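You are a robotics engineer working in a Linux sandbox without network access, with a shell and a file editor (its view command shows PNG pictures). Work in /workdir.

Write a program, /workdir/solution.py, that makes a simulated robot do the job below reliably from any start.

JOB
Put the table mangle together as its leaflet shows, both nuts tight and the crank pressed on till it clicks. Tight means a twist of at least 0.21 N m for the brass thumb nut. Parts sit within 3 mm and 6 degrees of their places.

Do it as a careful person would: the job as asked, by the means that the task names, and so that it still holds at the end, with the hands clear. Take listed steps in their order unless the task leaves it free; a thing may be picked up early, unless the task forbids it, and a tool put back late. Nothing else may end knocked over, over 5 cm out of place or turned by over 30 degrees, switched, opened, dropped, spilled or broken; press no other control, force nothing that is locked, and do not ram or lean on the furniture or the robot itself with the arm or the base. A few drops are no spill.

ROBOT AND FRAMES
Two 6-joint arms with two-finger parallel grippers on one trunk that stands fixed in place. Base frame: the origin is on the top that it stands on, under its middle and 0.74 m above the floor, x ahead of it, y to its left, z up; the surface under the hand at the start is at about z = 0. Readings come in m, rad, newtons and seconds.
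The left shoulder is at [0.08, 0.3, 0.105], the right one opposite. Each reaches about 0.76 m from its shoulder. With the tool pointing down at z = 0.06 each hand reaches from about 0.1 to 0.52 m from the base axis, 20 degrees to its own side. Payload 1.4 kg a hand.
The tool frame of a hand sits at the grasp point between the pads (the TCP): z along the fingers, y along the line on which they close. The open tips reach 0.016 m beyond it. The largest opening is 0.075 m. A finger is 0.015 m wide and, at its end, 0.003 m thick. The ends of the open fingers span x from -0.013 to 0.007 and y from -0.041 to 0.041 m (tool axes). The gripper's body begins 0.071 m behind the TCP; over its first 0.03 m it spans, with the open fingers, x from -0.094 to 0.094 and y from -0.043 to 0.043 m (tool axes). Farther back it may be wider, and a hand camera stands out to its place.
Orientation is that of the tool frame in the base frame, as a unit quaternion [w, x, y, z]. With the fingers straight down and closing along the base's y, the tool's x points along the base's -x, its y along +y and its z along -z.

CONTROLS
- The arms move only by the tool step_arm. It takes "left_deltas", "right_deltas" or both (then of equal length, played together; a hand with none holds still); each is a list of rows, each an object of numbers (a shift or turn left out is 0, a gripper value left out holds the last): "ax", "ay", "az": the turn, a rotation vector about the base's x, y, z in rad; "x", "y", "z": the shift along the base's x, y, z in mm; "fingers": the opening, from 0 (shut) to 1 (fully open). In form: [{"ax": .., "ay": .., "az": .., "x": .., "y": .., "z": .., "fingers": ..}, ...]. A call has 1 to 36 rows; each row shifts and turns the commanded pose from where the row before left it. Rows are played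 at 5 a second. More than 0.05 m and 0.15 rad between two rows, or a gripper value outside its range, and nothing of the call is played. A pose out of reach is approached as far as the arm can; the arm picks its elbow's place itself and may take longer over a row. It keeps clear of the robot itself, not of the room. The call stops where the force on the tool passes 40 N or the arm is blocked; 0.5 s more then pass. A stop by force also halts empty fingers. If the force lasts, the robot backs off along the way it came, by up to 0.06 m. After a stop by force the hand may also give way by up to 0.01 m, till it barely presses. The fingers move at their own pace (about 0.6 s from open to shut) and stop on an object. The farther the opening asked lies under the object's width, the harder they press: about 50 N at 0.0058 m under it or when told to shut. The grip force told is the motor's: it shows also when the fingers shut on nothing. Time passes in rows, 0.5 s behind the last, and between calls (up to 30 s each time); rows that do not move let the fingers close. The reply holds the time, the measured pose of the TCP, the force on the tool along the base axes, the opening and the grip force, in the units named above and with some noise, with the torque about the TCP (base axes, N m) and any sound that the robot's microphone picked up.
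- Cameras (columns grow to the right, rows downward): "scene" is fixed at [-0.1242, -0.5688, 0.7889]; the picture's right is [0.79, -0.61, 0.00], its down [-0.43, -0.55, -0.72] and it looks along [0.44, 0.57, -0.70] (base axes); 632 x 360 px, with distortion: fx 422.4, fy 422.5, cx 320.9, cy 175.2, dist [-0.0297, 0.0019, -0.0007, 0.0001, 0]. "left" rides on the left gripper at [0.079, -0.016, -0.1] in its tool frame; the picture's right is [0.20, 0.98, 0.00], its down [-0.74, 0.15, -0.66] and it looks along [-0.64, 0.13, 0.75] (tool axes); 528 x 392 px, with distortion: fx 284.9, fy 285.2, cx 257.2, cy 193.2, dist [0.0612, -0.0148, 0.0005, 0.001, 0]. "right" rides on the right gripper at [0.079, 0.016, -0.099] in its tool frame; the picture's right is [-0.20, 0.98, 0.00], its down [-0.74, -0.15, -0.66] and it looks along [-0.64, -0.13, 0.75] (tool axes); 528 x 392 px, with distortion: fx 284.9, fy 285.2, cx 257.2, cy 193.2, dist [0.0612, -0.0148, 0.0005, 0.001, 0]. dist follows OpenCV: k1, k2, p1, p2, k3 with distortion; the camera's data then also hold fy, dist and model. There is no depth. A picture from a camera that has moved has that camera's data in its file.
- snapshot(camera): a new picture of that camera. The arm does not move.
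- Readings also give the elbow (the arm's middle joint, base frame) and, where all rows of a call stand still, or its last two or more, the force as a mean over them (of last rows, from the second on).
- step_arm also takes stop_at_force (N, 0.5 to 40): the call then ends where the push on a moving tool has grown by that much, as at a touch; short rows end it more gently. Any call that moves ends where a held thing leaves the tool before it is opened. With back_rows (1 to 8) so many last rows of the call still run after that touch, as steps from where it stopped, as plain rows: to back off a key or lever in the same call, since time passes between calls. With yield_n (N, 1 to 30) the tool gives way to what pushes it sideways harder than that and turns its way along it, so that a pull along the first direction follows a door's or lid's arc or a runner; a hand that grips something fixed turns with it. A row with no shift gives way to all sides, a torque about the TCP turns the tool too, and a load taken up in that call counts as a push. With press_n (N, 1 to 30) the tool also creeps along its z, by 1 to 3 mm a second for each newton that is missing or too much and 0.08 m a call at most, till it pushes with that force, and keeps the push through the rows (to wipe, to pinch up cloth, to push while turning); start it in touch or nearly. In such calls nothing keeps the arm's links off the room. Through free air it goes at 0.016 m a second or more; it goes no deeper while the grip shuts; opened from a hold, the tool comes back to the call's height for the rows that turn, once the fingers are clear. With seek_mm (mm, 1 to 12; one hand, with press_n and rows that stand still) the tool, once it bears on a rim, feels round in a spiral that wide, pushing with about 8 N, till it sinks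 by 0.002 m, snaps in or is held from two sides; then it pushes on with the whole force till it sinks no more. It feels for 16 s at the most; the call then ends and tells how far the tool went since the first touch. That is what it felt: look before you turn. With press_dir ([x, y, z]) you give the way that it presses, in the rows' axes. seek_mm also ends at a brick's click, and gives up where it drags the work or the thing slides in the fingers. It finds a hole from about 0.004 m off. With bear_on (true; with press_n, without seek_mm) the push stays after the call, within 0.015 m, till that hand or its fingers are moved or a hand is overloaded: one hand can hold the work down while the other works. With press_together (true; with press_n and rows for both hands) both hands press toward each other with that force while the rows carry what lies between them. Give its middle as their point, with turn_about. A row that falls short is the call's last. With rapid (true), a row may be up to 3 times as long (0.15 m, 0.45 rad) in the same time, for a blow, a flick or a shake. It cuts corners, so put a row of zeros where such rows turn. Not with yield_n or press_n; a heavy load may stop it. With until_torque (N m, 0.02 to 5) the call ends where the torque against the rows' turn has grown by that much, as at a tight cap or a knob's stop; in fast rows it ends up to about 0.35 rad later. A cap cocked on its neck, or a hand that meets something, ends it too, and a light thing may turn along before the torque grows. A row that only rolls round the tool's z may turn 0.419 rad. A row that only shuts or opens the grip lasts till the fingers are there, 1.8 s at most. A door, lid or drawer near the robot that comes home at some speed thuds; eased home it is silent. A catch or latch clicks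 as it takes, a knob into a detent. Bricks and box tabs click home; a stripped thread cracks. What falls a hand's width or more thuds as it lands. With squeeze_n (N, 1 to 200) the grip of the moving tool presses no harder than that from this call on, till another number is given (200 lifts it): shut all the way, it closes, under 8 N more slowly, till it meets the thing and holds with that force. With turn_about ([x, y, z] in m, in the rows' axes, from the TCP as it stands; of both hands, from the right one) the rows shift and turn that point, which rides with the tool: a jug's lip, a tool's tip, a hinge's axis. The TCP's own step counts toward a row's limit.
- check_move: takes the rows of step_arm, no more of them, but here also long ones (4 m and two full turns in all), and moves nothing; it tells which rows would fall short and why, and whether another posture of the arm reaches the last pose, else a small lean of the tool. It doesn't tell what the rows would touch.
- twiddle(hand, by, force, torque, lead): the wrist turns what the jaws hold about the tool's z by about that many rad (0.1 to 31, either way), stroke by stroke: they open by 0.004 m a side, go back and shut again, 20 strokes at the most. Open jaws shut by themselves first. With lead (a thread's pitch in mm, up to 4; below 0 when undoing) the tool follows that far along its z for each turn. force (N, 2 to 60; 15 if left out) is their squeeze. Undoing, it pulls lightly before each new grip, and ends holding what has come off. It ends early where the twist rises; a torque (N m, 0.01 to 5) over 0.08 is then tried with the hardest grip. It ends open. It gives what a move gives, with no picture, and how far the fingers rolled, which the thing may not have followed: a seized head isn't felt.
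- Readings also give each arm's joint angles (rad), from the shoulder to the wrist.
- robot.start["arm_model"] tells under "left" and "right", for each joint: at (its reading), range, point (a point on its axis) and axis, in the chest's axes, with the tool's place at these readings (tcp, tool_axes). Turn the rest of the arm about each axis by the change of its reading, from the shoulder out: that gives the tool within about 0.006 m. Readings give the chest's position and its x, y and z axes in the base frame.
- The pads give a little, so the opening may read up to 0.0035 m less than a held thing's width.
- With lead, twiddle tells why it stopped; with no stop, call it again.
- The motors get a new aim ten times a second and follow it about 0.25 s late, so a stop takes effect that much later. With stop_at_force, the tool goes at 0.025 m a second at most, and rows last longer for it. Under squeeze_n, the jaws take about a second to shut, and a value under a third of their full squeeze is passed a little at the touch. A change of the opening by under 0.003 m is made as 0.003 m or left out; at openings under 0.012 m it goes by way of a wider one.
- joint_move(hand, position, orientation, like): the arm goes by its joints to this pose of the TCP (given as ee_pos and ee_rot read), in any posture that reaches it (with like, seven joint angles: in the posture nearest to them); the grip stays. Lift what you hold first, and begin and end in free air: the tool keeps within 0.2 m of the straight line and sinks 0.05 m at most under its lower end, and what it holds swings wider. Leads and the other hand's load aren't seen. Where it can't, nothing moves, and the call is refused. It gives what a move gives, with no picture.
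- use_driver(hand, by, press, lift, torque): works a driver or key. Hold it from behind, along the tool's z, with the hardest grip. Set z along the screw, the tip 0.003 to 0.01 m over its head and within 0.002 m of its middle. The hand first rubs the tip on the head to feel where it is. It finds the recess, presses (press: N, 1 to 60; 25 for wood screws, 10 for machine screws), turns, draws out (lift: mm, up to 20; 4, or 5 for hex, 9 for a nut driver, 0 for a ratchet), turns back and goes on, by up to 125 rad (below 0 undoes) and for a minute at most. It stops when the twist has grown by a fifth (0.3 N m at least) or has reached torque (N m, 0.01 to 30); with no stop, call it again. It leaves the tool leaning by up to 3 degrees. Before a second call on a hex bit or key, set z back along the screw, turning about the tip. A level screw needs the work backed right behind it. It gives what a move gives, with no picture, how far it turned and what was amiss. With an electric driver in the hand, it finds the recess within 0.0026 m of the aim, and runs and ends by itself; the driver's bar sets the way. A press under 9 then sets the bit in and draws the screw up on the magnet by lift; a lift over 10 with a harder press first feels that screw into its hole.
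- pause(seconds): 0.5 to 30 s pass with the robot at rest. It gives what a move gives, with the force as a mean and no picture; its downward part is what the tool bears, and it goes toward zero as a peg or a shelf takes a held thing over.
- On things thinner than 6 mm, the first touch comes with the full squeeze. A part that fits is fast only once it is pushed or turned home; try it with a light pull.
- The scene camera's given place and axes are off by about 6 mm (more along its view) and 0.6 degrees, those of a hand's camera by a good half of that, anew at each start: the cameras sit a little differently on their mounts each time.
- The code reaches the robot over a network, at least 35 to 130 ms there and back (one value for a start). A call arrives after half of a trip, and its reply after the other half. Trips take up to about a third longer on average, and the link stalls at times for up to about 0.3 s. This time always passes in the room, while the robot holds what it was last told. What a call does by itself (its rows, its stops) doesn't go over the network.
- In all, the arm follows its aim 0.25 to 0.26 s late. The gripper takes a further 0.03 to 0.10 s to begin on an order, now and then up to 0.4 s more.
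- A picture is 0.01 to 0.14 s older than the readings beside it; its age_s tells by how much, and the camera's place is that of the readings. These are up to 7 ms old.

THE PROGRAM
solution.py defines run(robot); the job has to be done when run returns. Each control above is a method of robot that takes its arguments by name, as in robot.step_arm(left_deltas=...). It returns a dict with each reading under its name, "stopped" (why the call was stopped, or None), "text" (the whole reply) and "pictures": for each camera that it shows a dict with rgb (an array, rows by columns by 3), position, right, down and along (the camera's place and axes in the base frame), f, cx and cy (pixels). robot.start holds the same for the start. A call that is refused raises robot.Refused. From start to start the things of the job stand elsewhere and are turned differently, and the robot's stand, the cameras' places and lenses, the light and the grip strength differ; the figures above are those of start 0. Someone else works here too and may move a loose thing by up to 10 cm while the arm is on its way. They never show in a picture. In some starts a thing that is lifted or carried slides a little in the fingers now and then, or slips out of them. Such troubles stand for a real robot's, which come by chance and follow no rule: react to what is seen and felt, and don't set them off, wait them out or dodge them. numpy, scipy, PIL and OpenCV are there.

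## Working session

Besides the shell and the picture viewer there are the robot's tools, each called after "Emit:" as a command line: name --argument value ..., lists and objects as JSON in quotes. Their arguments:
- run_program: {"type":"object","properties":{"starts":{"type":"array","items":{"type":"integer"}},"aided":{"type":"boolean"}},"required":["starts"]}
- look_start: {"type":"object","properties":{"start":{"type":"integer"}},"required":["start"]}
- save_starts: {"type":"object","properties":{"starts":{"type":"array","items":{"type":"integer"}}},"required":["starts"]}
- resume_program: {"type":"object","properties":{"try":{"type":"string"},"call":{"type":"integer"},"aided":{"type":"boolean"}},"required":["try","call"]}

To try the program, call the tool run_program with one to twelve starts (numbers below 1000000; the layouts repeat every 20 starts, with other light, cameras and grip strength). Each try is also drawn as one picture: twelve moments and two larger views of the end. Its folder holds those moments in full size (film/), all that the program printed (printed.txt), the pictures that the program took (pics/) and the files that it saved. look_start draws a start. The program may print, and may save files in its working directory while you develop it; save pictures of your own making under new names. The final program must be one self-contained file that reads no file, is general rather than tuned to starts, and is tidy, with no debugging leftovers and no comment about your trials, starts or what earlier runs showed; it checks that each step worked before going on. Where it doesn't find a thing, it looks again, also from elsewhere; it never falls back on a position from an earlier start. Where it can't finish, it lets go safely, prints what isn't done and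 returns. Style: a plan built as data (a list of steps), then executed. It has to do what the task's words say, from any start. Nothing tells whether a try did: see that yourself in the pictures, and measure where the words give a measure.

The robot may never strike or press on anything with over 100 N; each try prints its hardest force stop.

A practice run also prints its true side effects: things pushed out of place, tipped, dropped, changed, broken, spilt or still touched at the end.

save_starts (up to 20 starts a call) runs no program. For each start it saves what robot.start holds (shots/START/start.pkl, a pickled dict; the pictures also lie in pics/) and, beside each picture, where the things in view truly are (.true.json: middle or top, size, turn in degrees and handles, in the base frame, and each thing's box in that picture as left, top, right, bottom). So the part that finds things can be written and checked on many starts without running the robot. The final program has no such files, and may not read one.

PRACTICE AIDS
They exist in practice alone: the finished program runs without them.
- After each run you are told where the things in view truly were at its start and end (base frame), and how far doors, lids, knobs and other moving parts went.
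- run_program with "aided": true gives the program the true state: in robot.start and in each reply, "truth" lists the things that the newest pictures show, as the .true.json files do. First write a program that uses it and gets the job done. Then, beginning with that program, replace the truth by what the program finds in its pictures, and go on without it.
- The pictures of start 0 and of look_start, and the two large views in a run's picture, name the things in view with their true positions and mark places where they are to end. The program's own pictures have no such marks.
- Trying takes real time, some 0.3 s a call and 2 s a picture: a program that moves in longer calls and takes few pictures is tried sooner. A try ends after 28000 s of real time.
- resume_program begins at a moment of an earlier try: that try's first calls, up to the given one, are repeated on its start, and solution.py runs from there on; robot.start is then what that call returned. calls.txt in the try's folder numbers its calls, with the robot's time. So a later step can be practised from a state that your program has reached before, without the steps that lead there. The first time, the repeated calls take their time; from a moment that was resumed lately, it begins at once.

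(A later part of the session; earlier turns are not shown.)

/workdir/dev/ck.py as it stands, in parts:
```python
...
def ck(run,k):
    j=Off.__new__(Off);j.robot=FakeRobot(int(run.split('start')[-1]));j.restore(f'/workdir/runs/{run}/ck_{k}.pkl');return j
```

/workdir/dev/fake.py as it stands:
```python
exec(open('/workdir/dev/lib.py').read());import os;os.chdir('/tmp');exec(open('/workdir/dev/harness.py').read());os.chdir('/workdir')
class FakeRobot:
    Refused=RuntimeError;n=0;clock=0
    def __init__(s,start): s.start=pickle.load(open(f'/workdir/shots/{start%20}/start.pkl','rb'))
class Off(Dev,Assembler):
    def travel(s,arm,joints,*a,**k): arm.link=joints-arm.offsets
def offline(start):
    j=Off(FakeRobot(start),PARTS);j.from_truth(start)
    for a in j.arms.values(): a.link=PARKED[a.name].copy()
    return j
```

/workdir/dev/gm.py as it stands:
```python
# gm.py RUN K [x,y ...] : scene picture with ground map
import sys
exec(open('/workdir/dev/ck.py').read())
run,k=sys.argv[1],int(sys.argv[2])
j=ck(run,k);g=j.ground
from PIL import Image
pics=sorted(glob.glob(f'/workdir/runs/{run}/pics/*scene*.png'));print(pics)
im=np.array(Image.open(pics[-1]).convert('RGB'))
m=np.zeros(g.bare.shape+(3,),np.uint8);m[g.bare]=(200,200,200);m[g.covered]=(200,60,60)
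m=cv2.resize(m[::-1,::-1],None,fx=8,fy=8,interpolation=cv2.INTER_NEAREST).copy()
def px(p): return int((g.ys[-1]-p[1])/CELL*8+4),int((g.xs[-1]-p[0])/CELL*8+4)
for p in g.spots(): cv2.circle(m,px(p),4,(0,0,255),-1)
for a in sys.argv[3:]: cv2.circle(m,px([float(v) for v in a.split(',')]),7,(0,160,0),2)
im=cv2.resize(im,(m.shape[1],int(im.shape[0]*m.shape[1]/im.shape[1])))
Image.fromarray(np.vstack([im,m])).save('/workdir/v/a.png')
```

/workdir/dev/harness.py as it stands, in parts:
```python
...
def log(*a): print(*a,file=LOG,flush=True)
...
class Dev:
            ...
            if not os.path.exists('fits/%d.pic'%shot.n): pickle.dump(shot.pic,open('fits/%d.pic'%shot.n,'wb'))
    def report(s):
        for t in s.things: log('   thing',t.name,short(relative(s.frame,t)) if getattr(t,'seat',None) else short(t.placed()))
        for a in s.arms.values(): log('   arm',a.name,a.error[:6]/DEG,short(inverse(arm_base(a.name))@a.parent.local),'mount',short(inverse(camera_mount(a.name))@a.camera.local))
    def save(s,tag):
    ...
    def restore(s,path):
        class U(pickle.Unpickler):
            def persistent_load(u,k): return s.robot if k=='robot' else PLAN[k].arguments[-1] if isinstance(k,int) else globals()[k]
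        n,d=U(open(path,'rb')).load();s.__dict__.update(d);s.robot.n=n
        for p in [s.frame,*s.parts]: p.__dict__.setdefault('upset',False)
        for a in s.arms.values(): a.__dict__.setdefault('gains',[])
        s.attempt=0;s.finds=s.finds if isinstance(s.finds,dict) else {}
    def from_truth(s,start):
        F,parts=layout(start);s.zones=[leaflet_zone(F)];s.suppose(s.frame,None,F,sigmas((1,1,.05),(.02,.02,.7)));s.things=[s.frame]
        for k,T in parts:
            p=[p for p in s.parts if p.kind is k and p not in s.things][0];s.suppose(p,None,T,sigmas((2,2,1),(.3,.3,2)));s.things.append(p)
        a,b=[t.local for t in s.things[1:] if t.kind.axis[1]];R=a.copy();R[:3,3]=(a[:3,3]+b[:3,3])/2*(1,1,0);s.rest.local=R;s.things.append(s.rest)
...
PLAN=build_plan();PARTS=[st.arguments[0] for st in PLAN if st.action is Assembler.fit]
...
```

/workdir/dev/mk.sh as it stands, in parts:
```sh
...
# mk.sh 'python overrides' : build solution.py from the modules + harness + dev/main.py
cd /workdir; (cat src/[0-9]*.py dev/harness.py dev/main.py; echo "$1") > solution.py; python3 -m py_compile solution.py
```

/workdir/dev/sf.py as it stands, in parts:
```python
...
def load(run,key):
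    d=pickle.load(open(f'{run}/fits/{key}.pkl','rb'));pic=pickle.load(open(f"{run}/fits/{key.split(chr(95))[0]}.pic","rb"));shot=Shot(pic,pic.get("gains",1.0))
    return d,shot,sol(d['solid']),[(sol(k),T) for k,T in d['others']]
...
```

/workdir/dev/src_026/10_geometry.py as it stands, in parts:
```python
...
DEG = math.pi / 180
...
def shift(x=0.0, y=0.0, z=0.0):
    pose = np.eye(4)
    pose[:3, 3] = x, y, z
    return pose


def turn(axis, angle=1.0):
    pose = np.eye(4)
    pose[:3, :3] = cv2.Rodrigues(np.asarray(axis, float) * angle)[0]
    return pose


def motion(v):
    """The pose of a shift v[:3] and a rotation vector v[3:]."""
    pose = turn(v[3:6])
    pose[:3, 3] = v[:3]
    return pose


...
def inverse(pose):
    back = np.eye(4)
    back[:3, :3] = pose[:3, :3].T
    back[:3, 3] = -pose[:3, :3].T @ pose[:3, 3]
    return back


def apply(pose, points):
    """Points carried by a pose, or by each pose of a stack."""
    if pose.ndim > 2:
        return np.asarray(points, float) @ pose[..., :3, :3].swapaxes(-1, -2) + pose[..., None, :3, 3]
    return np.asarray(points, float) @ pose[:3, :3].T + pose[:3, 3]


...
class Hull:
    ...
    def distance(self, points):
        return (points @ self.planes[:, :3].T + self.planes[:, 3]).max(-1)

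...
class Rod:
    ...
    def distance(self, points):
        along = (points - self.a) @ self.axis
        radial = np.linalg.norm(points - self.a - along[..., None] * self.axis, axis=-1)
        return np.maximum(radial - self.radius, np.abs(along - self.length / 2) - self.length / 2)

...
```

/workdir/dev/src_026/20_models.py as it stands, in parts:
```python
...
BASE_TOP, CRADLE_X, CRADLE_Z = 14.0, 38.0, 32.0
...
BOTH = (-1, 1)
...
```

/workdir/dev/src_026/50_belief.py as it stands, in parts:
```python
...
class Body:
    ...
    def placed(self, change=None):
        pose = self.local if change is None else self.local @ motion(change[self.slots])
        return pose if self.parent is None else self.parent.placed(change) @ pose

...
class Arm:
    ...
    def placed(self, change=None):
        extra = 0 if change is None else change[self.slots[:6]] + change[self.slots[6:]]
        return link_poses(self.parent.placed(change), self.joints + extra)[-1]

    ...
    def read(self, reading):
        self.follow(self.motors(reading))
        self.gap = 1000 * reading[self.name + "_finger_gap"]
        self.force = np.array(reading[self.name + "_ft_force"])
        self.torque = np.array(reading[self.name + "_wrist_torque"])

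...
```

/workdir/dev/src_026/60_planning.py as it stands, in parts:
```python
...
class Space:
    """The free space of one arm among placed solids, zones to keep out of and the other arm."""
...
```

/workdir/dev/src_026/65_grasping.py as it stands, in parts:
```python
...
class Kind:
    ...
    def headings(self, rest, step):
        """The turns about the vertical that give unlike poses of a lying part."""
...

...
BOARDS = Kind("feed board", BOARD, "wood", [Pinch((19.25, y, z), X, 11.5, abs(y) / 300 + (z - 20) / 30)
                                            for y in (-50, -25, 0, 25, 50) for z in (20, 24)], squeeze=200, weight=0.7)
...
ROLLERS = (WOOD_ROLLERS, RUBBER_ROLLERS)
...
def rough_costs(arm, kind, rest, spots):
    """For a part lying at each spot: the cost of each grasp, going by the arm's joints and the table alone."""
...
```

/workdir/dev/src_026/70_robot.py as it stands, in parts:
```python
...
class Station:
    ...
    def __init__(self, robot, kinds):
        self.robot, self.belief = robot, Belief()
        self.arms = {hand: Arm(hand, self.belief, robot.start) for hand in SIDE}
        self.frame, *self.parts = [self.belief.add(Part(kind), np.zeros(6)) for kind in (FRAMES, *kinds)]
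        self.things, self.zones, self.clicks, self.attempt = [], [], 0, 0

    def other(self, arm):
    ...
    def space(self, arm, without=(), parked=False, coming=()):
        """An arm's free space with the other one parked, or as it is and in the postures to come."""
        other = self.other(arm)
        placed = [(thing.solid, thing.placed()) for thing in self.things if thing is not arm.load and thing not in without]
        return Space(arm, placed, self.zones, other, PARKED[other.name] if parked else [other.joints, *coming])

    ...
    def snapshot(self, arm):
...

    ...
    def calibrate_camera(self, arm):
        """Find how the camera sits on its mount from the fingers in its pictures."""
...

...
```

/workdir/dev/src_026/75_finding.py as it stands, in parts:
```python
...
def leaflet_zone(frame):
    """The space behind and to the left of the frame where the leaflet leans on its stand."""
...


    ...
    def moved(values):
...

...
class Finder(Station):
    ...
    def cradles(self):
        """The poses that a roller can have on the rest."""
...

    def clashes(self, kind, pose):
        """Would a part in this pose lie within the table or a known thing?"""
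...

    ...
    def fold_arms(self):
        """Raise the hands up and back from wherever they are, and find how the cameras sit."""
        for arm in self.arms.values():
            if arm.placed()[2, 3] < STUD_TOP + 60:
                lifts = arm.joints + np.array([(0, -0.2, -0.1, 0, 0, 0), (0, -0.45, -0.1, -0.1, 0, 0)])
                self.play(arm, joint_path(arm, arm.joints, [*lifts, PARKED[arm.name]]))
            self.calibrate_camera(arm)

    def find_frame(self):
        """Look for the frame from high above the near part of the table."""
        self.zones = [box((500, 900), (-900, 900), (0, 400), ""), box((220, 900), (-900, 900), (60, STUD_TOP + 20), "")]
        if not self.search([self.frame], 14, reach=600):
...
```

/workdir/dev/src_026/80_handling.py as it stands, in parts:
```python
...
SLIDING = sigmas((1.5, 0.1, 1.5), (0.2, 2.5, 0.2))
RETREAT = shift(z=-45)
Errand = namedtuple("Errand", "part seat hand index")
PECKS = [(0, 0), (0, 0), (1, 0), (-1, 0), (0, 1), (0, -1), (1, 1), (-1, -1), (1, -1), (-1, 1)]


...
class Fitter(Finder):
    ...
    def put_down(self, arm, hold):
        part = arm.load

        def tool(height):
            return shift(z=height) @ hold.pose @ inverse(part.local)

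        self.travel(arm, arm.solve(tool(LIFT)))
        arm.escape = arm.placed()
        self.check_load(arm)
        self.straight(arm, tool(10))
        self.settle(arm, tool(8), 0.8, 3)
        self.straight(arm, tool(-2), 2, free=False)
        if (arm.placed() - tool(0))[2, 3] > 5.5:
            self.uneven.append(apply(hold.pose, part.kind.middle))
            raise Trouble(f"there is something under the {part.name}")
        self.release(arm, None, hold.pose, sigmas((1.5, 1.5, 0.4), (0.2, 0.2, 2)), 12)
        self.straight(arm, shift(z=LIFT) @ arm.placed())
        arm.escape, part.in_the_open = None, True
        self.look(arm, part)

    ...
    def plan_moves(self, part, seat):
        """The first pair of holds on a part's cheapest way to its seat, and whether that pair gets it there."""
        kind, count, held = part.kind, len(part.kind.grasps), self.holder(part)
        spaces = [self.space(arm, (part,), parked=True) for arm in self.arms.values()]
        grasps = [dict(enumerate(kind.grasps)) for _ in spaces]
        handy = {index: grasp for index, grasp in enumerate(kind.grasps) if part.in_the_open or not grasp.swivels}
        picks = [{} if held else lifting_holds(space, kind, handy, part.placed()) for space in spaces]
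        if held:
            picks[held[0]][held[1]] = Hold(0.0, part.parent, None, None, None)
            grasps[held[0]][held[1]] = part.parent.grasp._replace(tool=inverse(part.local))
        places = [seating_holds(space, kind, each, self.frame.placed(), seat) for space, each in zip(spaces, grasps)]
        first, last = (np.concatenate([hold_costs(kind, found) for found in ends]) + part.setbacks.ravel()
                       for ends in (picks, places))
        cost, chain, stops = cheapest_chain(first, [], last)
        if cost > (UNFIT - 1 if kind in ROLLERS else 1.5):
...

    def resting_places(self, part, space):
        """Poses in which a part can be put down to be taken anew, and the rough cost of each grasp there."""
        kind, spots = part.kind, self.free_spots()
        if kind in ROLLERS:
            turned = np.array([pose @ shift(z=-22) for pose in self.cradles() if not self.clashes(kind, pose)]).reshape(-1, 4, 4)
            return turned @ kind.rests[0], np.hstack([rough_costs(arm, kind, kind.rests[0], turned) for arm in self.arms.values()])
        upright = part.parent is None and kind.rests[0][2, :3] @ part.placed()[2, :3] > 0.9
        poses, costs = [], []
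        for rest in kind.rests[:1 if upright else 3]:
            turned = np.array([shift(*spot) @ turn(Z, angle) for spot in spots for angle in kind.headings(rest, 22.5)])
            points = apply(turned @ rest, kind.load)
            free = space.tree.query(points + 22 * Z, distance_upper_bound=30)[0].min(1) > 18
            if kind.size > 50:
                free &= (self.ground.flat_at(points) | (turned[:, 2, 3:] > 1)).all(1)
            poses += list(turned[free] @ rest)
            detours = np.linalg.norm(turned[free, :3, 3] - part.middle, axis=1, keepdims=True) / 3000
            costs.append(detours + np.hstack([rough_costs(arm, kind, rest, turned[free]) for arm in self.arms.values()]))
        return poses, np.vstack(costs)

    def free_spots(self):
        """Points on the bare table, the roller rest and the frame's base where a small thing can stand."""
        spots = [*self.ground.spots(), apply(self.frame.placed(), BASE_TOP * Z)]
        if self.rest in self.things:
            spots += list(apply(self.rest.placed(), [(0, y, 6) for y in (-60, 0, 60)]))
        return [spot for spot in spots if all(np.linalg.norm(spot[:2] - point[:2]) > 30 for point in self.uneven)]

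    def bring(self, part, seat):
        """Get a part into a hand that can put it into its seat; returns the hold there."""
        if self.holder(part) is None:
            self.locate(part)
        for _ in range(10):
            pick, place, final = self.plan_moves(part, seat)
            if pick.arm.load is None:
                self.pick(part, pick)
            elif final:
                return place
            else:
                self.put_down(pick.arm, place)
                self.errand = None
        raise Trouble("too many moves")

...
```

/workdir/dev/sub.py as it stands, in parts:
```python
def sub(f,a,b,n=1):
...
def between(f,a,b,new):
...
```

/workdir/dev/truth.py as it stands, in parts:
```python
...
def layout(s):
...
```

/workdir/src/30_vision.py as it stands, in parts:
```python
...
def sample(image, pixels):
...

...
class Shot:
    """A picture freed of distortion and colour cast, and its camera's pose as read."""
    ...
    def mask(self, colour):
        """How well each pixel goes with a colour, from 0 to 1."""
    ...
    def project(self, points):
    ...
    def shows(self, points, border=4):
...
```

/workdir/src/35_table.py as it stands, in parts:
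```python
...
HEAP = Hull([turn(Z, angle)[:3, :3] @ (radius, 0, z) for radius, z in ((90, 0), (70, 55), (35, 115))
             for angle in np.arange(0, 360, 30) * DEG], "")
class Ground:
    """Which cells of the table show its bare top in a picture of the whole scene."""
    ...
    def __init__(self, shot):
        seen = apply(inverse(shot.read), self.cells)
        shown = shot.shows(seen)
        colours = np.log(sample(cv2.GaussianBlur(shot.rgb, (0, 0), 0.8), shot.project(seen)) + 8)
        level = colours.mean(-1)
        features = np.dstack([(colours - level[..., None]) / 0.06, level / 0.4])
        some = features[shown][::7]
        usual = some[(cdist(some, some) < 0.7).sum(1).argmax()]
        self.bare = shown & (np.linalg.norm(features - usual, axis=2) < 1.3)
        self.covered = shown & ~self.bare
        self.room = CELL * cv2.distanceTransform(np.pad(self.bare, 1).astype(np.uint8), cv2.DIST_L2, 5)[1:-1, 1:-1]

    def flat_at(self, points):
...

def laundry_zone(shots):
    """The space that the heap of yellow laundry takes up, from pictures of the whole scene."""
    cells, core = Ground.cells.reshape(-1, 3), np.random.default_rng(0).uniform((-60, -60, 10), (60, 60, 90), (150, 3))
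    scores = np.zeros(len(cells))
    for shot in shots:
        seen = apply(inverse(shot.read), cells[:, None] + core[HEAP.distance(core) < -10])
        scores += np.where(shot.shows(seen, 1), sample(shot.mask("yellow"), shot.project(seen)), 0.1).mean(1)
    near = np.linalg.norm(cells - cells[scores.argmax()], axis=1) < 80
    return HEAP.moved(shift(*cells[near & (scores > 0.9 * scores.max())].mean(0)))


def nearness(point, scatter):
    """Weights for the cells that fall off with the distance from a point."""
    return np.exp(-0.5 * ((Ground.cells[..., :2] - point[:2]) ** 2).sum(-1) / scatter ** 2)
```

```bash
cd /workdir; sed -n 1256,1262p runs/026_start139/calls.txt | cut -c1-600; grep -n -B9 -A1 "^TROUBLE #1320" runs/024_start8/log.txt | cut -c1-200| sed 's/dq.*F /F /';  grep -n -B7 -A1 "^TROUBLE #1128" runs/025_start103/log.txt | cut -c1-200| sed 's/dq.*F /F /'; grep -h " down " runs/02[456]_*/log.txt | cut -c1-140; grep -h "squeeze_n': 6" runs/02[456]_*/log.txt | cut -c1-100 | awk '{print $6,$9}' | tr '\n' ';'
```

```text
1256 2191.3 s snapshot
1257 2192.0 s snapshot
1258 2193.1 s step_arm
1259 2195.5 s step_arm
1260 2196.7 s step_arm
1261 2197.6 s step_arm
1262 2199.0 s step_arm
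3041-      play #1313 r 1 off [0.4 1.  1.7] F [0.7 0.7 0.6] 
3042-      play #1314 r 1 off [-0.5 -0.4 -0.6] F [-1.1 -1.  
3043-      play #1315 r 1 off [ 0.5 -0.8 -0.3] F [ 1.3  0.3 
3044-      play #1316 r 1 off [-0.3 -0.  -0.3] F [ 0.3 -1.5 
3045-      play #1318 r 9 off [ 0.1  0.5 -1.8] F [-0.7  0.4 
3046-    #1319 r frame sup 0.48 n 164 fit [-1.1 -0.4 -0.7] [0.  0.1 0. ] d 337
3047-    #1319 r crank sup 0.51 n 162 fit [-0.3  1.1  0.9] [0.5 0.4 0.5] d 196
3048-  PLAN 0.4 R [] w22 pick held seat 30/0.32
3049-   #1320 t2124 SAYS ['stopped in row 8 (right hand): the held thing left the tool; the commanded pose is now the measured one']
3050:TROUBLE #1320 fit the crank: stopped in row 8 (right hand): the held thing left the tool; the commanded pose is now the measured one 
3051- Traceback (most recent call last):
2671-      play #1124 r 1 off [-0.5  0.2 -0.9] F [-2.5 -0.4 
2672-      fingers #1125 r to 0: 21.1 {'squeeze_n': 200} 50.5 
2673-      play #1126 r 9 off [ 2.   0.3 -2.4] F [-0.4  0.2 
2674-    #1127 r frame sup 0.53 n 357 fit [-0.9 -0.3 -0.4] [-0.  -0.1  0.1] d 657
2675-    #1127 r crank sup 0.51 n 174 fit [-0.   1.1  0.6] [-0.3  0.8  0.3] d 200
2676-  PLAN 0.4 R [] w22 pick held seat 35/0.29
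2677-   #1128 t2062 SAYS ['stopped in row 6 (right hand): the held thing left the tool; the commanded pose is now the measured one']
2678:TROUBLE #1128 fit the crank: stopped in row 6 (right hand): the held thing left the tool; the commanded pose is now the measured one 
2679- Traceback (most recent call last):
  #1223 t2171 down right off [24.6 -4.1  9.1] [-0.  -5.2 -0.8] F [ 8.3 -1.5 -0.8] gap 21.6 W 0.85
  #1141 t1920 down right off [4.2 1.7 2.7] [ 0.7 -0.7 -0.6] F [ 2.7 -1.7 -0.5] gap 21.8 W 0.95
  #1205 t2051 down right off [10.4 -4.4  0.5] [-1.  -2.2 -0.3] F [ 3.1  0.1 -0.9] gap 21.9 W 0.70
  #1133 t1852 down right off [14.3 -5.7 -2.3] [-0.9 -1.7 -2.3] F [ 4.7 -0.1 -2. ] gap 21.2 W 0.75
  #1131 t1920 down right off [ 7.5 -1.1  1.2] [-0.3 -1.3 -0.5] F [ 4.4  0.5 -1. ] gap 21.6 W 0.79
  #1391 t2261 down right off [19.2 -1.7  2.8] [ 0.1 -3.8 -1.2] F [ 5.1 -0.2 -1.4] gap 21.9 W 0.89
  #1197 t2178 down right off [34.2 -9.  17.4] [ 0.9 -6.  -3.8] F [ 4.5 -5.1 -0.3] gap 21.8 W 0.92
  #1115 t1894 down right off [ 6.3 -0.6  1.1] [-0.  -1.3 -1.4] F [ 3.4  0.2 -1.3] gap 21.6 W 1.44
  #1426 t2676 down right off [5.8 0.3 3.1] [ 0.2 -1.  -0.9] F [ 5.5 -0.9  0.8] gap 21.8 W 0.86
TROUBLE #439 fit the left pressure block: no room to put the pressure block down 
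TROUBLE #440 fit the left pressure block: no room to put the pressure block down 
TROUBLE #441 fit the left pressure block: no room to put the pressure block down 
TROUBLE #442 fit the left pressure block: no room to put the pressure block down 
TROUBLE #443 fit the left pressure block: no room to put the pressure block down 
TROUBLE #443 fit the left pressure block: no room to put the pressure block down 
TROUBLE #443 fit the left pressure block: no room to put the pressure block down 
TROUBLE #443 withdraw: no room to put the pressure block down 
TROUBLE #443 withdraw: no room to put the pressure block down 
TROUBLE #443 withdraw: no room to put the pressure block down 
TROUBLE #443 withdraw: no room to put the pressure block down 
TROUBLE #443 withdraw: no room to put the pressure block down 
TROUBLE #443 withdraw: no room to put the pressure block down 
TROUBLE #443 withdraw: no room to put the pressure block down 
TROUBLE #443 withdraw: no room to put the pressure block down 
TROUBLE #443 withdraw: no room to put the pressure block down 
TROUBLE #443 withdraw: no room to put the pressure block down 
  #1247 t1976 down right off [ 7.1 -1.1  2.4] [-0.2 -1.9 -0.5] F [ 3.8 -0.4 -0.9] gap 21.7 W 0.68
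  #1147 t1988 down right off [ 9.8 -2.6 -0.8] [-0.8 -1.8 -0.7] F [ 3.3 -0.2 -1.4] gap 21.8 W 0.72
  #1148 t2025 down right off [ 5.2 -0.2  1.6] [-0.1 -1.1 -0.7] F [ 2.9  0.  -0.7] gap 21.8 W 1.09
  #1214 t1901 down right off [ 4.9 -0.1  1.1] [ 0.4 -0.6 -1. ] F [ 3.  -1.3 -1.3] gap 21.6 W 1.39
  #1178 t2043 down right off [ 6.3 -1.3  3.6] [-0.4 -1.2 -0.5] F [ 4.2 -1.2 -0.9] gap 21.8 W 1.28
  #1200 t2076 down right off [ 3.9 -1.   1.7] [-0.  -0.9 -0.3] F [2.9 0.  0.5] gap 21.8 W 0.92
  #1077 t1784 down right off [ 6.3 -1.2  1.4] [-0.1 -0.9 -0.9] F [ 3.5  1.6 -0.2] gap 21.6 W 0.78
  #1176 t2016 down right off [7.  0.2 1.4] [ 0.2 -1.7 -0.5] F [ 5.5 -1.7 -0.5] gap 21.8 W 0.64
  #1156 t2008 down right off [ 5.2 -0.2  2. ] [-0.  -1.2 -0.1] F [ 2.3  0.1 -0.3] gap 21.5 W 0.76
  #1078 t1835 down right off [ 5.1 -0.3  3. ] [-0.1 -1.2 -0.3] F [ 2.3 -0.6  0.2] gap 21.8 W 0.80
  #1026 t1754 down right off [ 9.6 -3.3  1.2] [-0.6 -2.2 -0.6] F [ 3.5 -1.2 -1. ] gap 21.8 W 0.86
  #1078 t1805 down right off [ 5.8 -1.4  3.9] [ 0.1 -1.4 -0.6] F [ 4.6  1.  -0.7] gap 21.6 W 0.64
  #1095 t1852 down right off [ 7.1 -2.7 -0.9] [-0.7 -1.4 -0.9] F [ 2.5  0.4 -1.6] gap 21.8 W 1.00
  #976 t1597 down right off [ 6.5 -2.7 -1.4] [-0.7 -1.4 -0.5] F [ 3.1 -0.9 -2.5] gap 21.7 W 0.79
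  #1149 t1981 down right off [ 3.1 -1.8  1.5] [-0.2 -1.  -0.3] F [ 3.4  0.5 -0.7] gap 21.8 W 0.74
21.5 8.4;21.6 10.4;21.8 9.9;21.5 8.7;21.4 10.5;21.8 9.6;21.6 10.3;21.8 9.1;21.8 8.7;21.6 8.5;21.5 10.1;21.5 8.7;21.4 8.3;21.4 9.2;21.6 8.8;21.5 8.8;21.5 9.7;21.7 8.4;20.6 10.6;
```

```bash
cd /workdir; export OMP_NUM_THREADS=1; grep "PLAN\|^STEP\|^TROUBLE\|AGREED\|STRAYED" runs/026_start139/log.txt | sed -n 5,26p | cut -c1-150; echo; awk '/STEP 14/{f=1} /STEP 15/{f=0} f' runs/026_start125/log.txt | grep "PLAN\|^STEP\|^TROUBLE\|AGREED\|STRAYED\|nut sup" | cut -c1-150 | head -30;  awk '/STEP 18/{f=1} /STEP 19/{f=0} f' runs/026_start122/log.txt | grep -B3 "PLAN\|^STEP\|^TROUBLE\|AGREED\|STRAYED" | grep -v "^--\|Trace\|File\|    self\|~~\|raise\|run_path\|^$" | sed 's/dq.*F /F /' | cut -c1-130 | head -40
```

```text
STEP 4 fit the right bearing #61 t158
  PLAN 0.7 R [] w15 pick 30/0.63 seat 30/0.34
TROUBLE #66 fit the right bearing: the bearing is not where it was 
   AGREED [71, 73, 75] bearing 0.8s []
   AGREED [79, 82, 84] bearing 19.6s ['[ 201.7 -459.    17.4] [ 121.9 -131.6   -0.4]']
TROUBLE #84 fit the right bearing: no way to bring the bearing to its place 
  PLAN 0.7 R [] w15 pick 30/0.43 seat 30/0.34
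  PLAN 0.4 R [] w15 pick held seat 31/0.38
STEP 5 fit the left bearing #125 t290
   AGREED [127, 129, 131] bearing 17.6s []
   AGREED [135, 137, 139] bearing 17.2s ['[ 196.4 -466.    20. ] [ 123.1 -129.7    2.1]']
TROUBLE #139 fit the left bearing: no way to bring the bearing to its place 
   AGREED [141, 144, 146] bearing 14.8s ['[ 200.4 -463.1   -3.1] [-1.1 -0.2 85.7]']
  PLAN 1.5 RL [(120, -140, 0)] w15 pick 7/0.40 seat 23/0.29
  PLAN 1.2 RL [(120, -140, 0)] w15 pick held seat 23/0.29
  PLAN 0.7 L [] w15 pick 23/0.65 seat 23/0.29
  PLAN 0.3 L [] w15 pick held seat 22/0.27
STEP 6 fit the wooden roller #207 t487
  PLAN 0.7 L [] w44 pick 15/0.66 seat 33/0.45
  PLAN 0.4 L [] w44 pick held seat 33/0.44
STEP 7 fit the rubber roller #254 t560
  PLAN 0.7 L [] w44 pick 15/0.60 seat 33/0.45

STEP 14 fit the left nut #533 t882
    #538 r nut sup 0.88 n 113 fit [ 0.1 -0.4 -0.4] [-0.8  0.1  0. ] d 219
  PLAN 1.4 RL [(390, -140, 0)] w28 pick 7/0.39 seat 30/0.48
    #541 r nut sup 0.82 n 113 fit [-2.6  1.8  0. ] [-0.2  1.1  0. ] d 170
    #543 r nut sup 0.83 n 113 fit [-0.  -0.5  0.2] [-2.1  1.4 -0. ] d 156
    #545 r nut sup 0.79 n 113 fit [-0.1 -0.9  1.6] [-2.5  0.7 -0. ] d 140
    #549 r nut sup 0.87 n 74 fit [0.2 0.1 1.8] [ 0. -3.  0.] d 136
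TROUBLE #549 fit the left nut: no way to bring the nut to its place 
TROUBLE #549 fit the left nut: no way to bring the nut to its place 
    #551 r nut sup 0.89 n 75 fit [0.3 0.1 0.3] [-0.2 -0.6 -0. ] d 135
    #556 r nut sup 0.85 n 113 fit [-1.5  0.5 -2.5] [ 0.5  1.8 -0. ] d 165
   AGREED [559, 562, 564] nut 7.2s ['[ 391.5 -138.5   -3.7] [  4.4  -5.4 -61.2]']
    #564 r nut sup 0.78 n 112 fit [-0.5 -0.3 -0.3] [-1.3  2.1  0.2] d 222
  PLAN 0.7 L [] w28 pick 32/0.42 seat 30/0.48
    #568 l nut sup 0.70 n 114 fit [ 2.3 -2.1  4.4] [-2.5  0.9 -0.1] d 158
    #570 l nut sup 0.66 n 120 fit [-1.3 -0.4  1. ] [-1.9  0.9  0. ] d 149
    #572 l nut sup 0.60 n 124 fit [-0.4  0.3  0.1] [-2.7 -0.  -0.1] d 140
    #579 l nut sup 0.74 n 97 fit [2.9 0.4 1.7] [ 0.9 -2.6  0. ] d 137
  PLAN 0.3 L [] w28 pick held seat 32/0.53
    #581 l nut sup 0.85 n 98 fit [2.1 0.3 0.9] [ 1.2 -0.1  0. ] d 136
    #583 l nut sup 0.80 n 98 fit [1.4 0.2 0.6] [ 0.9 -0.   0. ] d 135
    #587 l nut sup 0.81 n 98 fit [1.  0.2 0.4] [0.8 0.  0. ] d 135
    #588 r nut sup 0.42 n 74 fit [-2.9  2.3  0.4] [ 1.3  0.8 -0. ] d 212
    #590 l nut sup 0.80 n 97 fit [2.  0.4 0.8] [ 0.9 -0.2  0. ] d 136
    #591 r nut sup 0.43 n 71 fit [-0.5  0.7  0.1] [ 0.7  0.8 -0. ] d 214
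    #597 l nut sup 0.74 n 97 fit [1.9 0.4 0.8] [ 0.6 -0.1  0. ] d 136
    #598 r nut sup 0.52 n 73 fit [-0.6  1.5  0.3] [ 1.2  1.1 -0. ] d 217
    #601 l nut sup 0.72 n 121 fit [ 0.8  0.  -0.2] [ 0.9 -2.6  0. ] d 154
    #602 r nut sup 0.71 n 132 fit [-0.4 -1.2 -0.5] [ 0.4  2.2 -0. ] d 218
STEP 18 fit the rear feed board #922 t1568
       tried wooden roller [310.1 315.6  24. ] [  0.    0.  -84.6] sup 0.32 bonus 0.34
   SIGHT #927 0.4s [('feed board', '1.02', (319, 311, 2))]
    #927 l feed board sup 0.63 n 414 fit [-0.1 -0.8  1.7] [ 0.2 -1.3 -0. ] d 266
  PLAN 2.0 LL [(218, 496, 0)] w12 pick 0/0.47 seat 50/0.20
      play #937 l 9 off [-0.3  0.2 -0.6] F [ 0.3  0.4 -1.1] W 0.73
    #938 l frame sup 0.70 n 64 fit [-0.8  0.3 -0.9] [ 0.   0.1 -0. ] d 364
    #938 l feed board sup 0.81 n 154 fit [-0.1  0.2  0.1] [ 0.1  0.  -0. ] d 158
  PLAN 1.7 LL [(218, 496, 0)] w12 pick held seat 50/0.20
      play #944 l 1 off [ 1.9 -1.1  2.5] F [-1.  -0.5  3.6] W 0.52
      play #945 l 1 off [ 1.7 -0.8  2.5] F [0.1 1.  2.7] W 0.47
      play #946 l 7 off [ 3.2 -1.1  9. ] F [-1.2  0.8 10.4] W 0.47
TROUBLE #946 fit the rear feed board: there is something under the feed board 
      play #947 l 5 off [ 0.5 -0.2 -2.4] F [ 0.1 -3.2 -2.4] W 0.47
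  PLAN 2.2 LL [(180, 463, 0)] w12 pick held seat 25/0.14
      play #953 l 1 off [0.9 1.3 4.7] F [1.  0.1 9.5] W 0.32
      play #954 l 1 off [0.8 1.3 4.6] F [ 0.1 -1.2  9.4] W 0.31
      play #955 l 8 off [ 0.7  1.6 13.8] F [-1.1 -0.6 21. ] W 0.31
TROUBLE #955 fit the rear feed board: there is something under the feed board 
       tried feed board [127.  502.7   1.9] [ -0.6  -2.  -44.7] sup 0.80 bonus -1.00
       tried feed board [127.  502.7   1.9] [ -0.6  -2.  -44.7] sup 0.79 bonus -1.00
       tried feed board [127.  502.6   1.9] [ -0.6  -2.  -44.7] sup 0.79 bonus -1.00
   AGREED [969, 971, 973] feed board 6.3s ['[127.  502.7   1.9] [ -0.6  -2.  -44.7]']
    #973 l feed board sup 0.87 n 342 fit [ 0.1 -0.1  0.3] [-0.1 -0.7  0. ] d 271
  PLAN 1.8 L [] w12 pick 25/0.13 seat 25/0.09
      fingers #982 l to 0: 11.2 {'squeeze_n': 200} 51.9 
      play #983 l 9 off [0.1 0.4 0.6] F [-0.2 -1.  -2.3] W 0.65
    #984 l feed board sup 0.82 n 124 fit [-0.1  0.2 -0.4] [0.2 0.6 0.1] d 158
  PLAN 1.2 L [] w12 pick held seat 26/0.09
```

```bash
cd /workdir; export OMP_NUM_THREADS=1; cat > /tmp/t.py <<'E'
exec(open('/workdir/dev/fake.py').read())
shots=[Shot(pickle.load(open(f'shots/{s}/start.pkl','rb'))['pictures']['scene'],1.0) for s in range(20)]
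L=[layout(s) for s in range(20)]
cells=Ground.cells.reshape(-1,3)
for r,z0,z1,fr in ((60,10,90,.9),(70,5,60,.85),(80,5,60,.85),(70,5,45,.85),(60,20,50,.8),(80,10,50,.8),(70,32,33,.7),(70,40,41,.7)):
    core=np.random.default_rng(0).uniform((-r,-r,z0),(r,r,z1),(150,3));core=core[HEAP.distance(core)<0]
    out=[];nr=[]
    for shot,(F,parts) in zip(shots,L):
        seen=apply(inverse(shot.read),cells[:,None]+core)
        sc=np.where(shot.shows(seen,1),sample(shot.mask('yellow'),shot.project(seen)),0.1).mean(1)
        near=np.linalg.norm(cells-cells[sc.argmax()],axis=1)<120
        c=cells[near&(sc>fr*sc.max())].mean(0);out.append((c-F[:3,3])[:2])
        small=np.array([T[:3,3] for k,T in parts if k.size<100]);nr.append(int(np.linalg.norm(small[:,:2]-c[:2],axis=1).min()))
    out=np.array(out);print(r,z0,z1,fr,'mean',out.mean(0),'sd',out.std(0),'3:',out[3],'7:',out[7],'min',sorted(nr)[:5],'left cams',out[[1,3,5,6,8,10,11,12,14,15,16]].mean(0),'right',out[[0,2,4,9,13,17,18,19]].mean(0))
E
python3 /tmp/t.py
```

```text
60 10 90 0.9 mean [ -91.91 -547.88] sd [24.2  44.27] 3: [-113.11 -492.67] 7: [ -54. -621.] min [94, 100, 102, 110, 114] left cams [-106.51 -514.78] right [ -76.58 -584.25]
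70 5 60 0.85 mean [ -81.51 -557.62] sd [21.6  32.39] 3: [ -96.05 -520.52] 7: [ -45.18 -624.59] min [123, 124, 130, 133, 135] left cams [ -96.37 -536.66] right [ -65.61 -578.08]
80 5 60 0.85 mean [ -78.88 -557.55] sd [21.12 31.49] 3: [ -90.75 -522.56] 7: [ -44. -624.] min [123, 127, 130, 135, 140] left cams [ -92.83 -537.68] right [ -64.06 -576.56]
70 5 45 0.85 mean [ -77.22 -561.76] sd [22.69 29.29] 3: [ -95.18 -527.52] 7: [ -37.89 -629.  ] min [129, 135, 140, 141, 141] left cams [ -93.51 -544.39] right [ -59.74 -577.25]
60 20 50 0.8 mean [ -85.76 -552.39] sd [24.51 37.8 ] 3: [-115.02 -494.21] 7: [ -42.18 -631.88] min [103, 109, 118, 124, 130] left cams [-103.29 -525.53] right [ -67.11 -579.39]
80 10 50 0.8 mean [ -80.61 -557.13] sd [21.19 30.64] 3: [ -96.09 -521.45] 7: [ -46.61 -623.57] min [126, 128, 129, 132, 137] left cams [ -95.25 -538.79] right [ -64.72 -574.04]
70 32 33 0.7 mean [ -85.99 -555.63] sd [22.04 32.62] 3: [-100.33 -519.17] 7: [ -46.28 -634.35] min [122, 125, 126, 130, 133] left cams [-102.4  -534.21] right [ -68.4  -575.24]
70 40 41 0.7 mean [ -89.78 -548.69] sd [22.8  36.98] 3: [-103.7  -507.16] 7: [ -49.38 -629.64] min [107, 112, 113, 121, 124] left cams [-106.02 -522.  ] right [ -72.51 -575.26]
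```

```bash
cd /workdir; export OMP_NUM_THREADS=1; cat > /tmp/e.py <<'E'
exec(open('/workdir/dev/sub.py').read())
between('src/35_table.py','def laundry_zone','def nearness','''def laundry_zone(shots):
    """The space that the heap of yellow laundry takes up, from pictures of the whole scene."""
    cells, skirt = Ground.cells.reshape(-1, 3), np.random.default_rng(0).uniform((-80, -80, 5), (80, 80, 45), (150, 3))
    scores = np.zeros(len(cells))
    for shot in shots:
        seen = apply(inverse(shot.read), cells[:, None] + skirt[HEAP.distance(skirt) < 0])
        scores += np.where(shot.shows(seen, 1), sample(shot.mask("yellow"), shot.project(seen)), 0.1).mean(1)
    near = np.linalg.norm(cells - cells[scores.argmax()], axis=1) < 120
    return HEAP.moved(shift(*cells[near & (scores >= 0.85 * scores.max())].mean(0)))


''')
sub('src/35_table.py','''        self.covered = shown & ~self.bare
''','')
sub('src/70_robot.py','''        self.things, self.zones, self.clicks, self.attempt = [], [], 0, 0
''','''        self.things, self.zones, self.soft_zones, self.clicks, self.attempt = [], [], [], 0, 0
''')
sub('src/70_robot.py','''        return Space(arm, placed, self.zones, other,''','''        zones = self.zones + self.soft_zones * (self.attempt < 6)
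        return Space(arm, placed, zones, other,''')
sub('src/75_finding.py','''        """Raise the hands up and back from wherever they are, and find how the cameras sit."""''','''        """Raise the hands up and back from wherever they are; find how the cameras sit and where the laundry lies."""''')
sub('src/75_finding.py','''            self.calibrate_camera(arm)

''','''            self.calibrate_camera(arm)
        replies = (self.robot.start, self.robot.snapshot(camera="scene"))
        self.soft_zones = [laundry_zone([Shot(reply["pictures"]["scene"], 1.0) for reply in replies])]

''')
between('src/80_handling.py','    def resting_places','    def bring','''    def resting_places(self, part, space):
        """Poses in which a part can be put down to be taken anew, and the rough cost of each grasp there."""
        kind, poses, costs = part.kind, [], []
        for rest, spots in self.roller_places(kind) if kind in ROLLERS else self.flat_places(part, space):
            spots = spots[cdist(spots[:, :2, 3], [(np.inf, np.inf), *self.uneven]).min(1) > 30]
            poses += list(spots @ rest)
            detours = np.linalg.norm(spots[:, :3, 3] - part.middle, axis=1, keepdims=True) / 3000
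            costs.append(detours + np.hstack([rough_costs(arm, kind, rest, spots) for arm in self.arms.values()]))
        return poses, np.vstack(costs)

    def roller_places(self, kind):
        free = [pose @ shift(z=-22) for pose in self.cradles() if not self.clashes(kind, pose)]
        yield kind.rests[0], np.reshape(free, (-1, 4, 4))

    def flat_places(self, part, space):
        """For each way that a part can lie: level poses on the table, the roller rest or the frame with room for it."""
        kind, frame, rest = part.kind, self.frame.placed(), self.rest.placed()
        points = [point for point in self.ground.spots() if np.linalg.norm(point - frame[:3, 3]) < 520]
        points += [apply(frame, BASE_TOP * Z), *(apply(rest, (0, y, 6)) for y in (-60, 0, 60) if self.rest in self.things)]
        upright = part.parent is None and kind.rests[0][2, :3] @ part.placed()[2, :3] > 0.9
        for lie in kind.rests[:1 if upright else 3]:
            spots = np.array([shift(*point) @ turn(Z, angle) for point in points for angle in kind.headings(lie, 22.5)])
            load = apply(spots @ lie, kind.load)
            free = space.tree.query(load + 22 * Z, distance_upper_bound=30)[0].min(1) > 18
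            if kind.size > 50:
                free &= (self.ground.flat_at(load) | (spots[:, 2, 3:] > 1)).all(1)
            yield lie, spots[free]
        if kind is BOARDS and self.rest in self.things:
            spots = np.array([rest @ turn(Z, end) @ shift(side * CRADLE_X, -RAMP_Y) for end in (0, math.pi) for side in BOTH])
            yield from [(RAMP @ turn(Z, angle), spots) for angle in (0, math.pi)]

''')
sub('src/80_handling.py','''self.uneven.append(apply(hold.pose, part.kind.middle))''','''self.uneven.append(apply(hold.pose, part.kind.middle)[:2])''')
sub('src/80_handling.py','''RETREAT = shift(z=-45)
''','''RETREAT = shift(z=-45)
# A feed board with one end on the roller rest's lugs leaves room for a hand that comes in low.
RAMP, RAMP_Y = shift(z=22.7) @ turn(X, -9.6 * DEG), 40.3
''')
sub('src/80_handling.py','''        handy = {index: grasp for index, grasp in enumerate(kind.grasps) if part.in_the_open or not grasp.swivels}
''','''        hemmed = [grasp._replace(cost=grasp.cost + 2.5 * grasp.swivels) for grasp in kind.grasps]
        handy = dict(enumerate(kind.grasps if part.in_the_open else hemmed))
''')
E
python3 /tmp/e.py; grep -n "covered" src/*.py dev/gm.py | cut -c1-120; sed -i 's/m\[g.covered\]=/m[~g.bare]=/' dev/gm.py
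python3 - <<'E'
exec(open('/workdir/dev/sub.py').read())
sub('dev/harness.py',"        s.attempt=0;","        s.__dict__.setdefault('soft_zones',[]);s.uneven=[u[:2] for u in s.uneven];s.attempt=0;")
sub('dev/harness.py',"s.zones=[leaflet_zone(F)];","s.zones=[leaflet_zone(F)];s.soft_zones=[laundry_zone([Shot(s.robot.start['pictures']['scene'],1.0)])];")
sub('dev/harness.py',"    def report(s):\n","    def report(s):\n        log('   laundry',[z.corners[:12].mean(0) for z in s.soft_zones])\n")
E
cat > /tmp/t.py <<'E'
exec(open('/workdir/dev/ck.py').read())
j=ck('026_start112',18)
seat=PLAN[18].arguments[1];kind=BOARDS
part=[p for p in j.parts if p.kind is kind and p.seat is None][0]
t=time.time();j.plan_moves(part,seat);print(j.last_plan,j.last_place.attitude,time.time()-t)
j=ck('026_start139',19);part=j.parts[-1];part.local=motion(np.r_[458.8,-128.3,15.7,np.array([-42.7,-166.8,-25.9])*DEG]);part.upset=True
t=time.time();j.plan_moves(part,PLAN[19].arguments[1]);print(j.last_plan,j.last_place.attitude,time.time()-t)
E
python3 /tmp/t.py; (python3 dev/feas.py 'range(0,20,2)' fB,crank > /tmp/f0.txt & python3 dev/feas.py 'range(1,20,2)' fB,crank > /tmp/f1.txt; wait; sort -k2,2 -k1,1n /tmp/f0.txt /tmp/f1.txt)
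```

```text
src/30_vision.py:53:        covered = (maps[0] >= 0) & (maps[0] <= self.size[0] - 1) & (maps[1] >= 0) & (maps[1] <= self
src/30_vision.py:54:        self.margin = cv2.distanceTransform(np.pad(covered, 1).astype(np.uint8), cv2.DIST_L2, 3)[1:-
dev/gm.py:9:m=np.zeros(g.bare.shape+(3,),np.uint8);m[g.bare]=(200,200,200);m[g.covered]=(200,60,60)
3.0 LRL [(258, 70, 6), (222, 45, 22)] w12 pick 0/0.38 seat 65/0.22 3 2.297536611557007
3.5 R [] w22 pick 46/0.69 seat 30/0.45 6 0.5612993240356445
 0 crank 0.6s 1.9 RR [(202, -65, 16)] w22 pick 15/0.60 seat 25/0.43 att 0
 1 crank 1.0s 2.0 RR [(103, -174, 10)] w22 pick 15/0.56 seat 25/0.42 att 0
 2 crank 0.8s 2.0 RR [(203, -55, 16)] w22 pick 15/0.55 seat 33/0.50 att 0
 4 crank 0.7s 1.8 RR [(153, -153, 16)] w22 pick 0/0.23 seat 20/0.23 att 1
 5 crank 0.6s 1.9 RR [(125, -163, 10)] w22 pick 15/0.51 seat 30/0.22 att 1
 6 crank 0.5s 1.8 RR [(295, -83, 10)] w22 pick 15/0.56 seat 30/0.28 att 1
 7 crank 0.4s 2.0 RR [(173, 20, 10)] w22 pick 15/0.32 seat 38/0.19 att 0
 8 crank 0.6s 1.8 RR [(172, 35, 16)] w22 pick 0/0.29 seat 30/0.26 att 1
 9 crank 0.4s 1.8 RR [(345, -193, 10)] w22 pick 15/0.61 seat 25/0.42 att 0
10 crank 0.7s 2.0 RR [(194, -11, 16)] w22 pick 15/0.58 seat 25/0.46 att 0
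11 crank 0.5s 1.9 RR [(165, -266, 10)] w22 pick 15/0.55 seat 25/0.25 att 0
12 crank 0.6s 1.9 RR [(123, -164, 10)] w22 pick 15/0.55 seat 25/0.39 att 0
13 crank 0.6s 1.9 RR [(207, -125, 16)] w22 pick 0/0.20 seat 25/0.50 att 0
14 crank 0.6s 1.9 RR [(153, -234, 10)] w22 pick 15/0.52 seat 25/0.21 att 1
15 crank 0.5s 1.9 RR [(201, 64, 16)] w22 pick 15/0.41 seat 30/0.34 att 1
16 crank 0.5s 1.9 RR [(165, -266, 10)] w22 pick 15/0.59 seat 25/0.30 att 0
17 crank 0.4s 1.8 RR [(185, -403, 10)] w22 pick 15/0.58 seat 25/0.46 att 0
18 crank 0.4s 1.8 RR [(503, -259, 10)] w22 pick 15/0.64 seat 25/0.47 att 0
19 crank 0.6s 1.9 RR [(223, -12, 16)] w22 pick 15/0.59 seat 30/0.22 att 1
 0 fB    1.9s 2.0 LL [(243, 33, 6)] w12 pick 0/0.41 seat 50/0.18 att 4
 1 fB    1.3s 2.0 R [] w12 pick 40/0.16 seat 40/0.18 att 4
 2 fB    1.5s 1.7 R [] w12 pick 50/0.11 seat 50/0.20 att 4
 3 fB    0.5s 1.3 L [] w12 pick 0/0.42 seat 0/0.06 att 0
 4 fB    2.2s 1.8 LR [(180, 123, 0)] w12 pick 0/0.43 seat 30/0.17 att 4
 5 fB    2.9s 2.4 LL [(266, 50, 6)] w12 pick 10/0.26 seat 35/0.19 att 4
 6 fB    1.5s 2.6 LR [(288, 76, 22)] w12 pick 5/0.20 seat 65/0.24 att 6
 7 fB    2.3s 2.4 LL [(269, 203, 6)] w12 pick 0/0.31 seat 35/0.16 att 4
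 8 fB    1.4s 1.1 L [] w12 pick 15/0.22 seat 16/0.14 att 4
 9 fB    4.4s 2.4 LL [(249, 10, 6)] w12 pick 0/0.42 seat 50/0.15 att 4
10 fB    2.9s 2.2 LL [(250, -31, 6)] w12 pick 0/0.36 seat 50/0.13 att 4
11 fB    2.0s 2.1 LL [(258, 49, 6)] w12 pick 0/0.41 seat 50/0.23 att 4
12 fB    5.6s 2.8 LRL [(262, 70, 6), (301, 49, 22)] w12 pick 5/0.50 seat 60/0.23 att 4
13 fB    2.2s 2.0 LR [(251, -19, 6)] w12 pick 0/0.41 seat 50/0.28 att 4
14 fB    3.0s 2.2 LL [(258, 70, 6)] w12 pick 5/0.31 seat 40/0.17 att 2
15 fB    2.2s 2.9 LR [(284, 45, 22)] w12 pick 5/0.21 seat 65/0.29 att 6
16 fB    2.9s 2.3 LL [(264, 50, 6)] w12 pick 10/0.20 seat 40/0.18 att 2
17 fB    2.0s 2.0 LR [(254, 81, 6)] w12 pick 0/0.37 seat 50/0.16 att 4
18 fB    2.6s 1.9 LR [(201, -23, 6)] w12 pick 0/0.43 seat 40/0.20 att 4
19 fB    1.9s 2.2 LR [(263, 74, 6)] w12 pick 0/0.41 seat 50/0.18 att 4
```

```bash
cd /workdir; export OMP_NUM_THREADS=1; (python3 dev/feas.py 'range(20,60,2)' > /tmp/f0.txt & python3 dev/feas.py 'range(21,60,2)' > /tmp/f1.txt; wait); cat /tmp/f0.txt /tmp/f1.txt | wc -l; grep -h NO /tmp/f0.txt /tmp/f1.txt; cat /tmp/f0.txt /tmp/f1.txt | awk '$4>2.5' | sort -k2,2 -k1,1n
```

```text
552
54 bR    NO
55 bR    NO
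26 fB    1.5s 2.7 LR [(288, 76, 22)] w12 pick 5/0.23 seat 65/0.23 att 6
27 fB    2.2s 2.7 LL [(268, 202, 6)] w12 pick 0/0.24 seat 35/0.09 att 4
32 fB    5.5s 2.9 LRL [(262, 70, 6), (301, 49, 22)] w12 pick 5/0.51 seat 60/0.23 att 4
35 fB    3.1s 3.0 LRR [(251, 151, 6), (208, 49, 22)] w12 pick 0/0.38 seat 65/0.28 att 6
46 fB    1.6s 2.7 LR [(288, 76, 22)] w12 pick 5/0.23 seat 65/0.24 att 6
52 fB    5.4s 2.8 LRL [(262, 70, 6), (301, 49, 22)] w12 pick 5/0.45 seat 60/0.23 att 4
55 fB    5.8s 3.0 LRR [(251, 151, 6), (208, 49, 22)] w12 pick 0/0.37 seat 65/0.28 att 6
```

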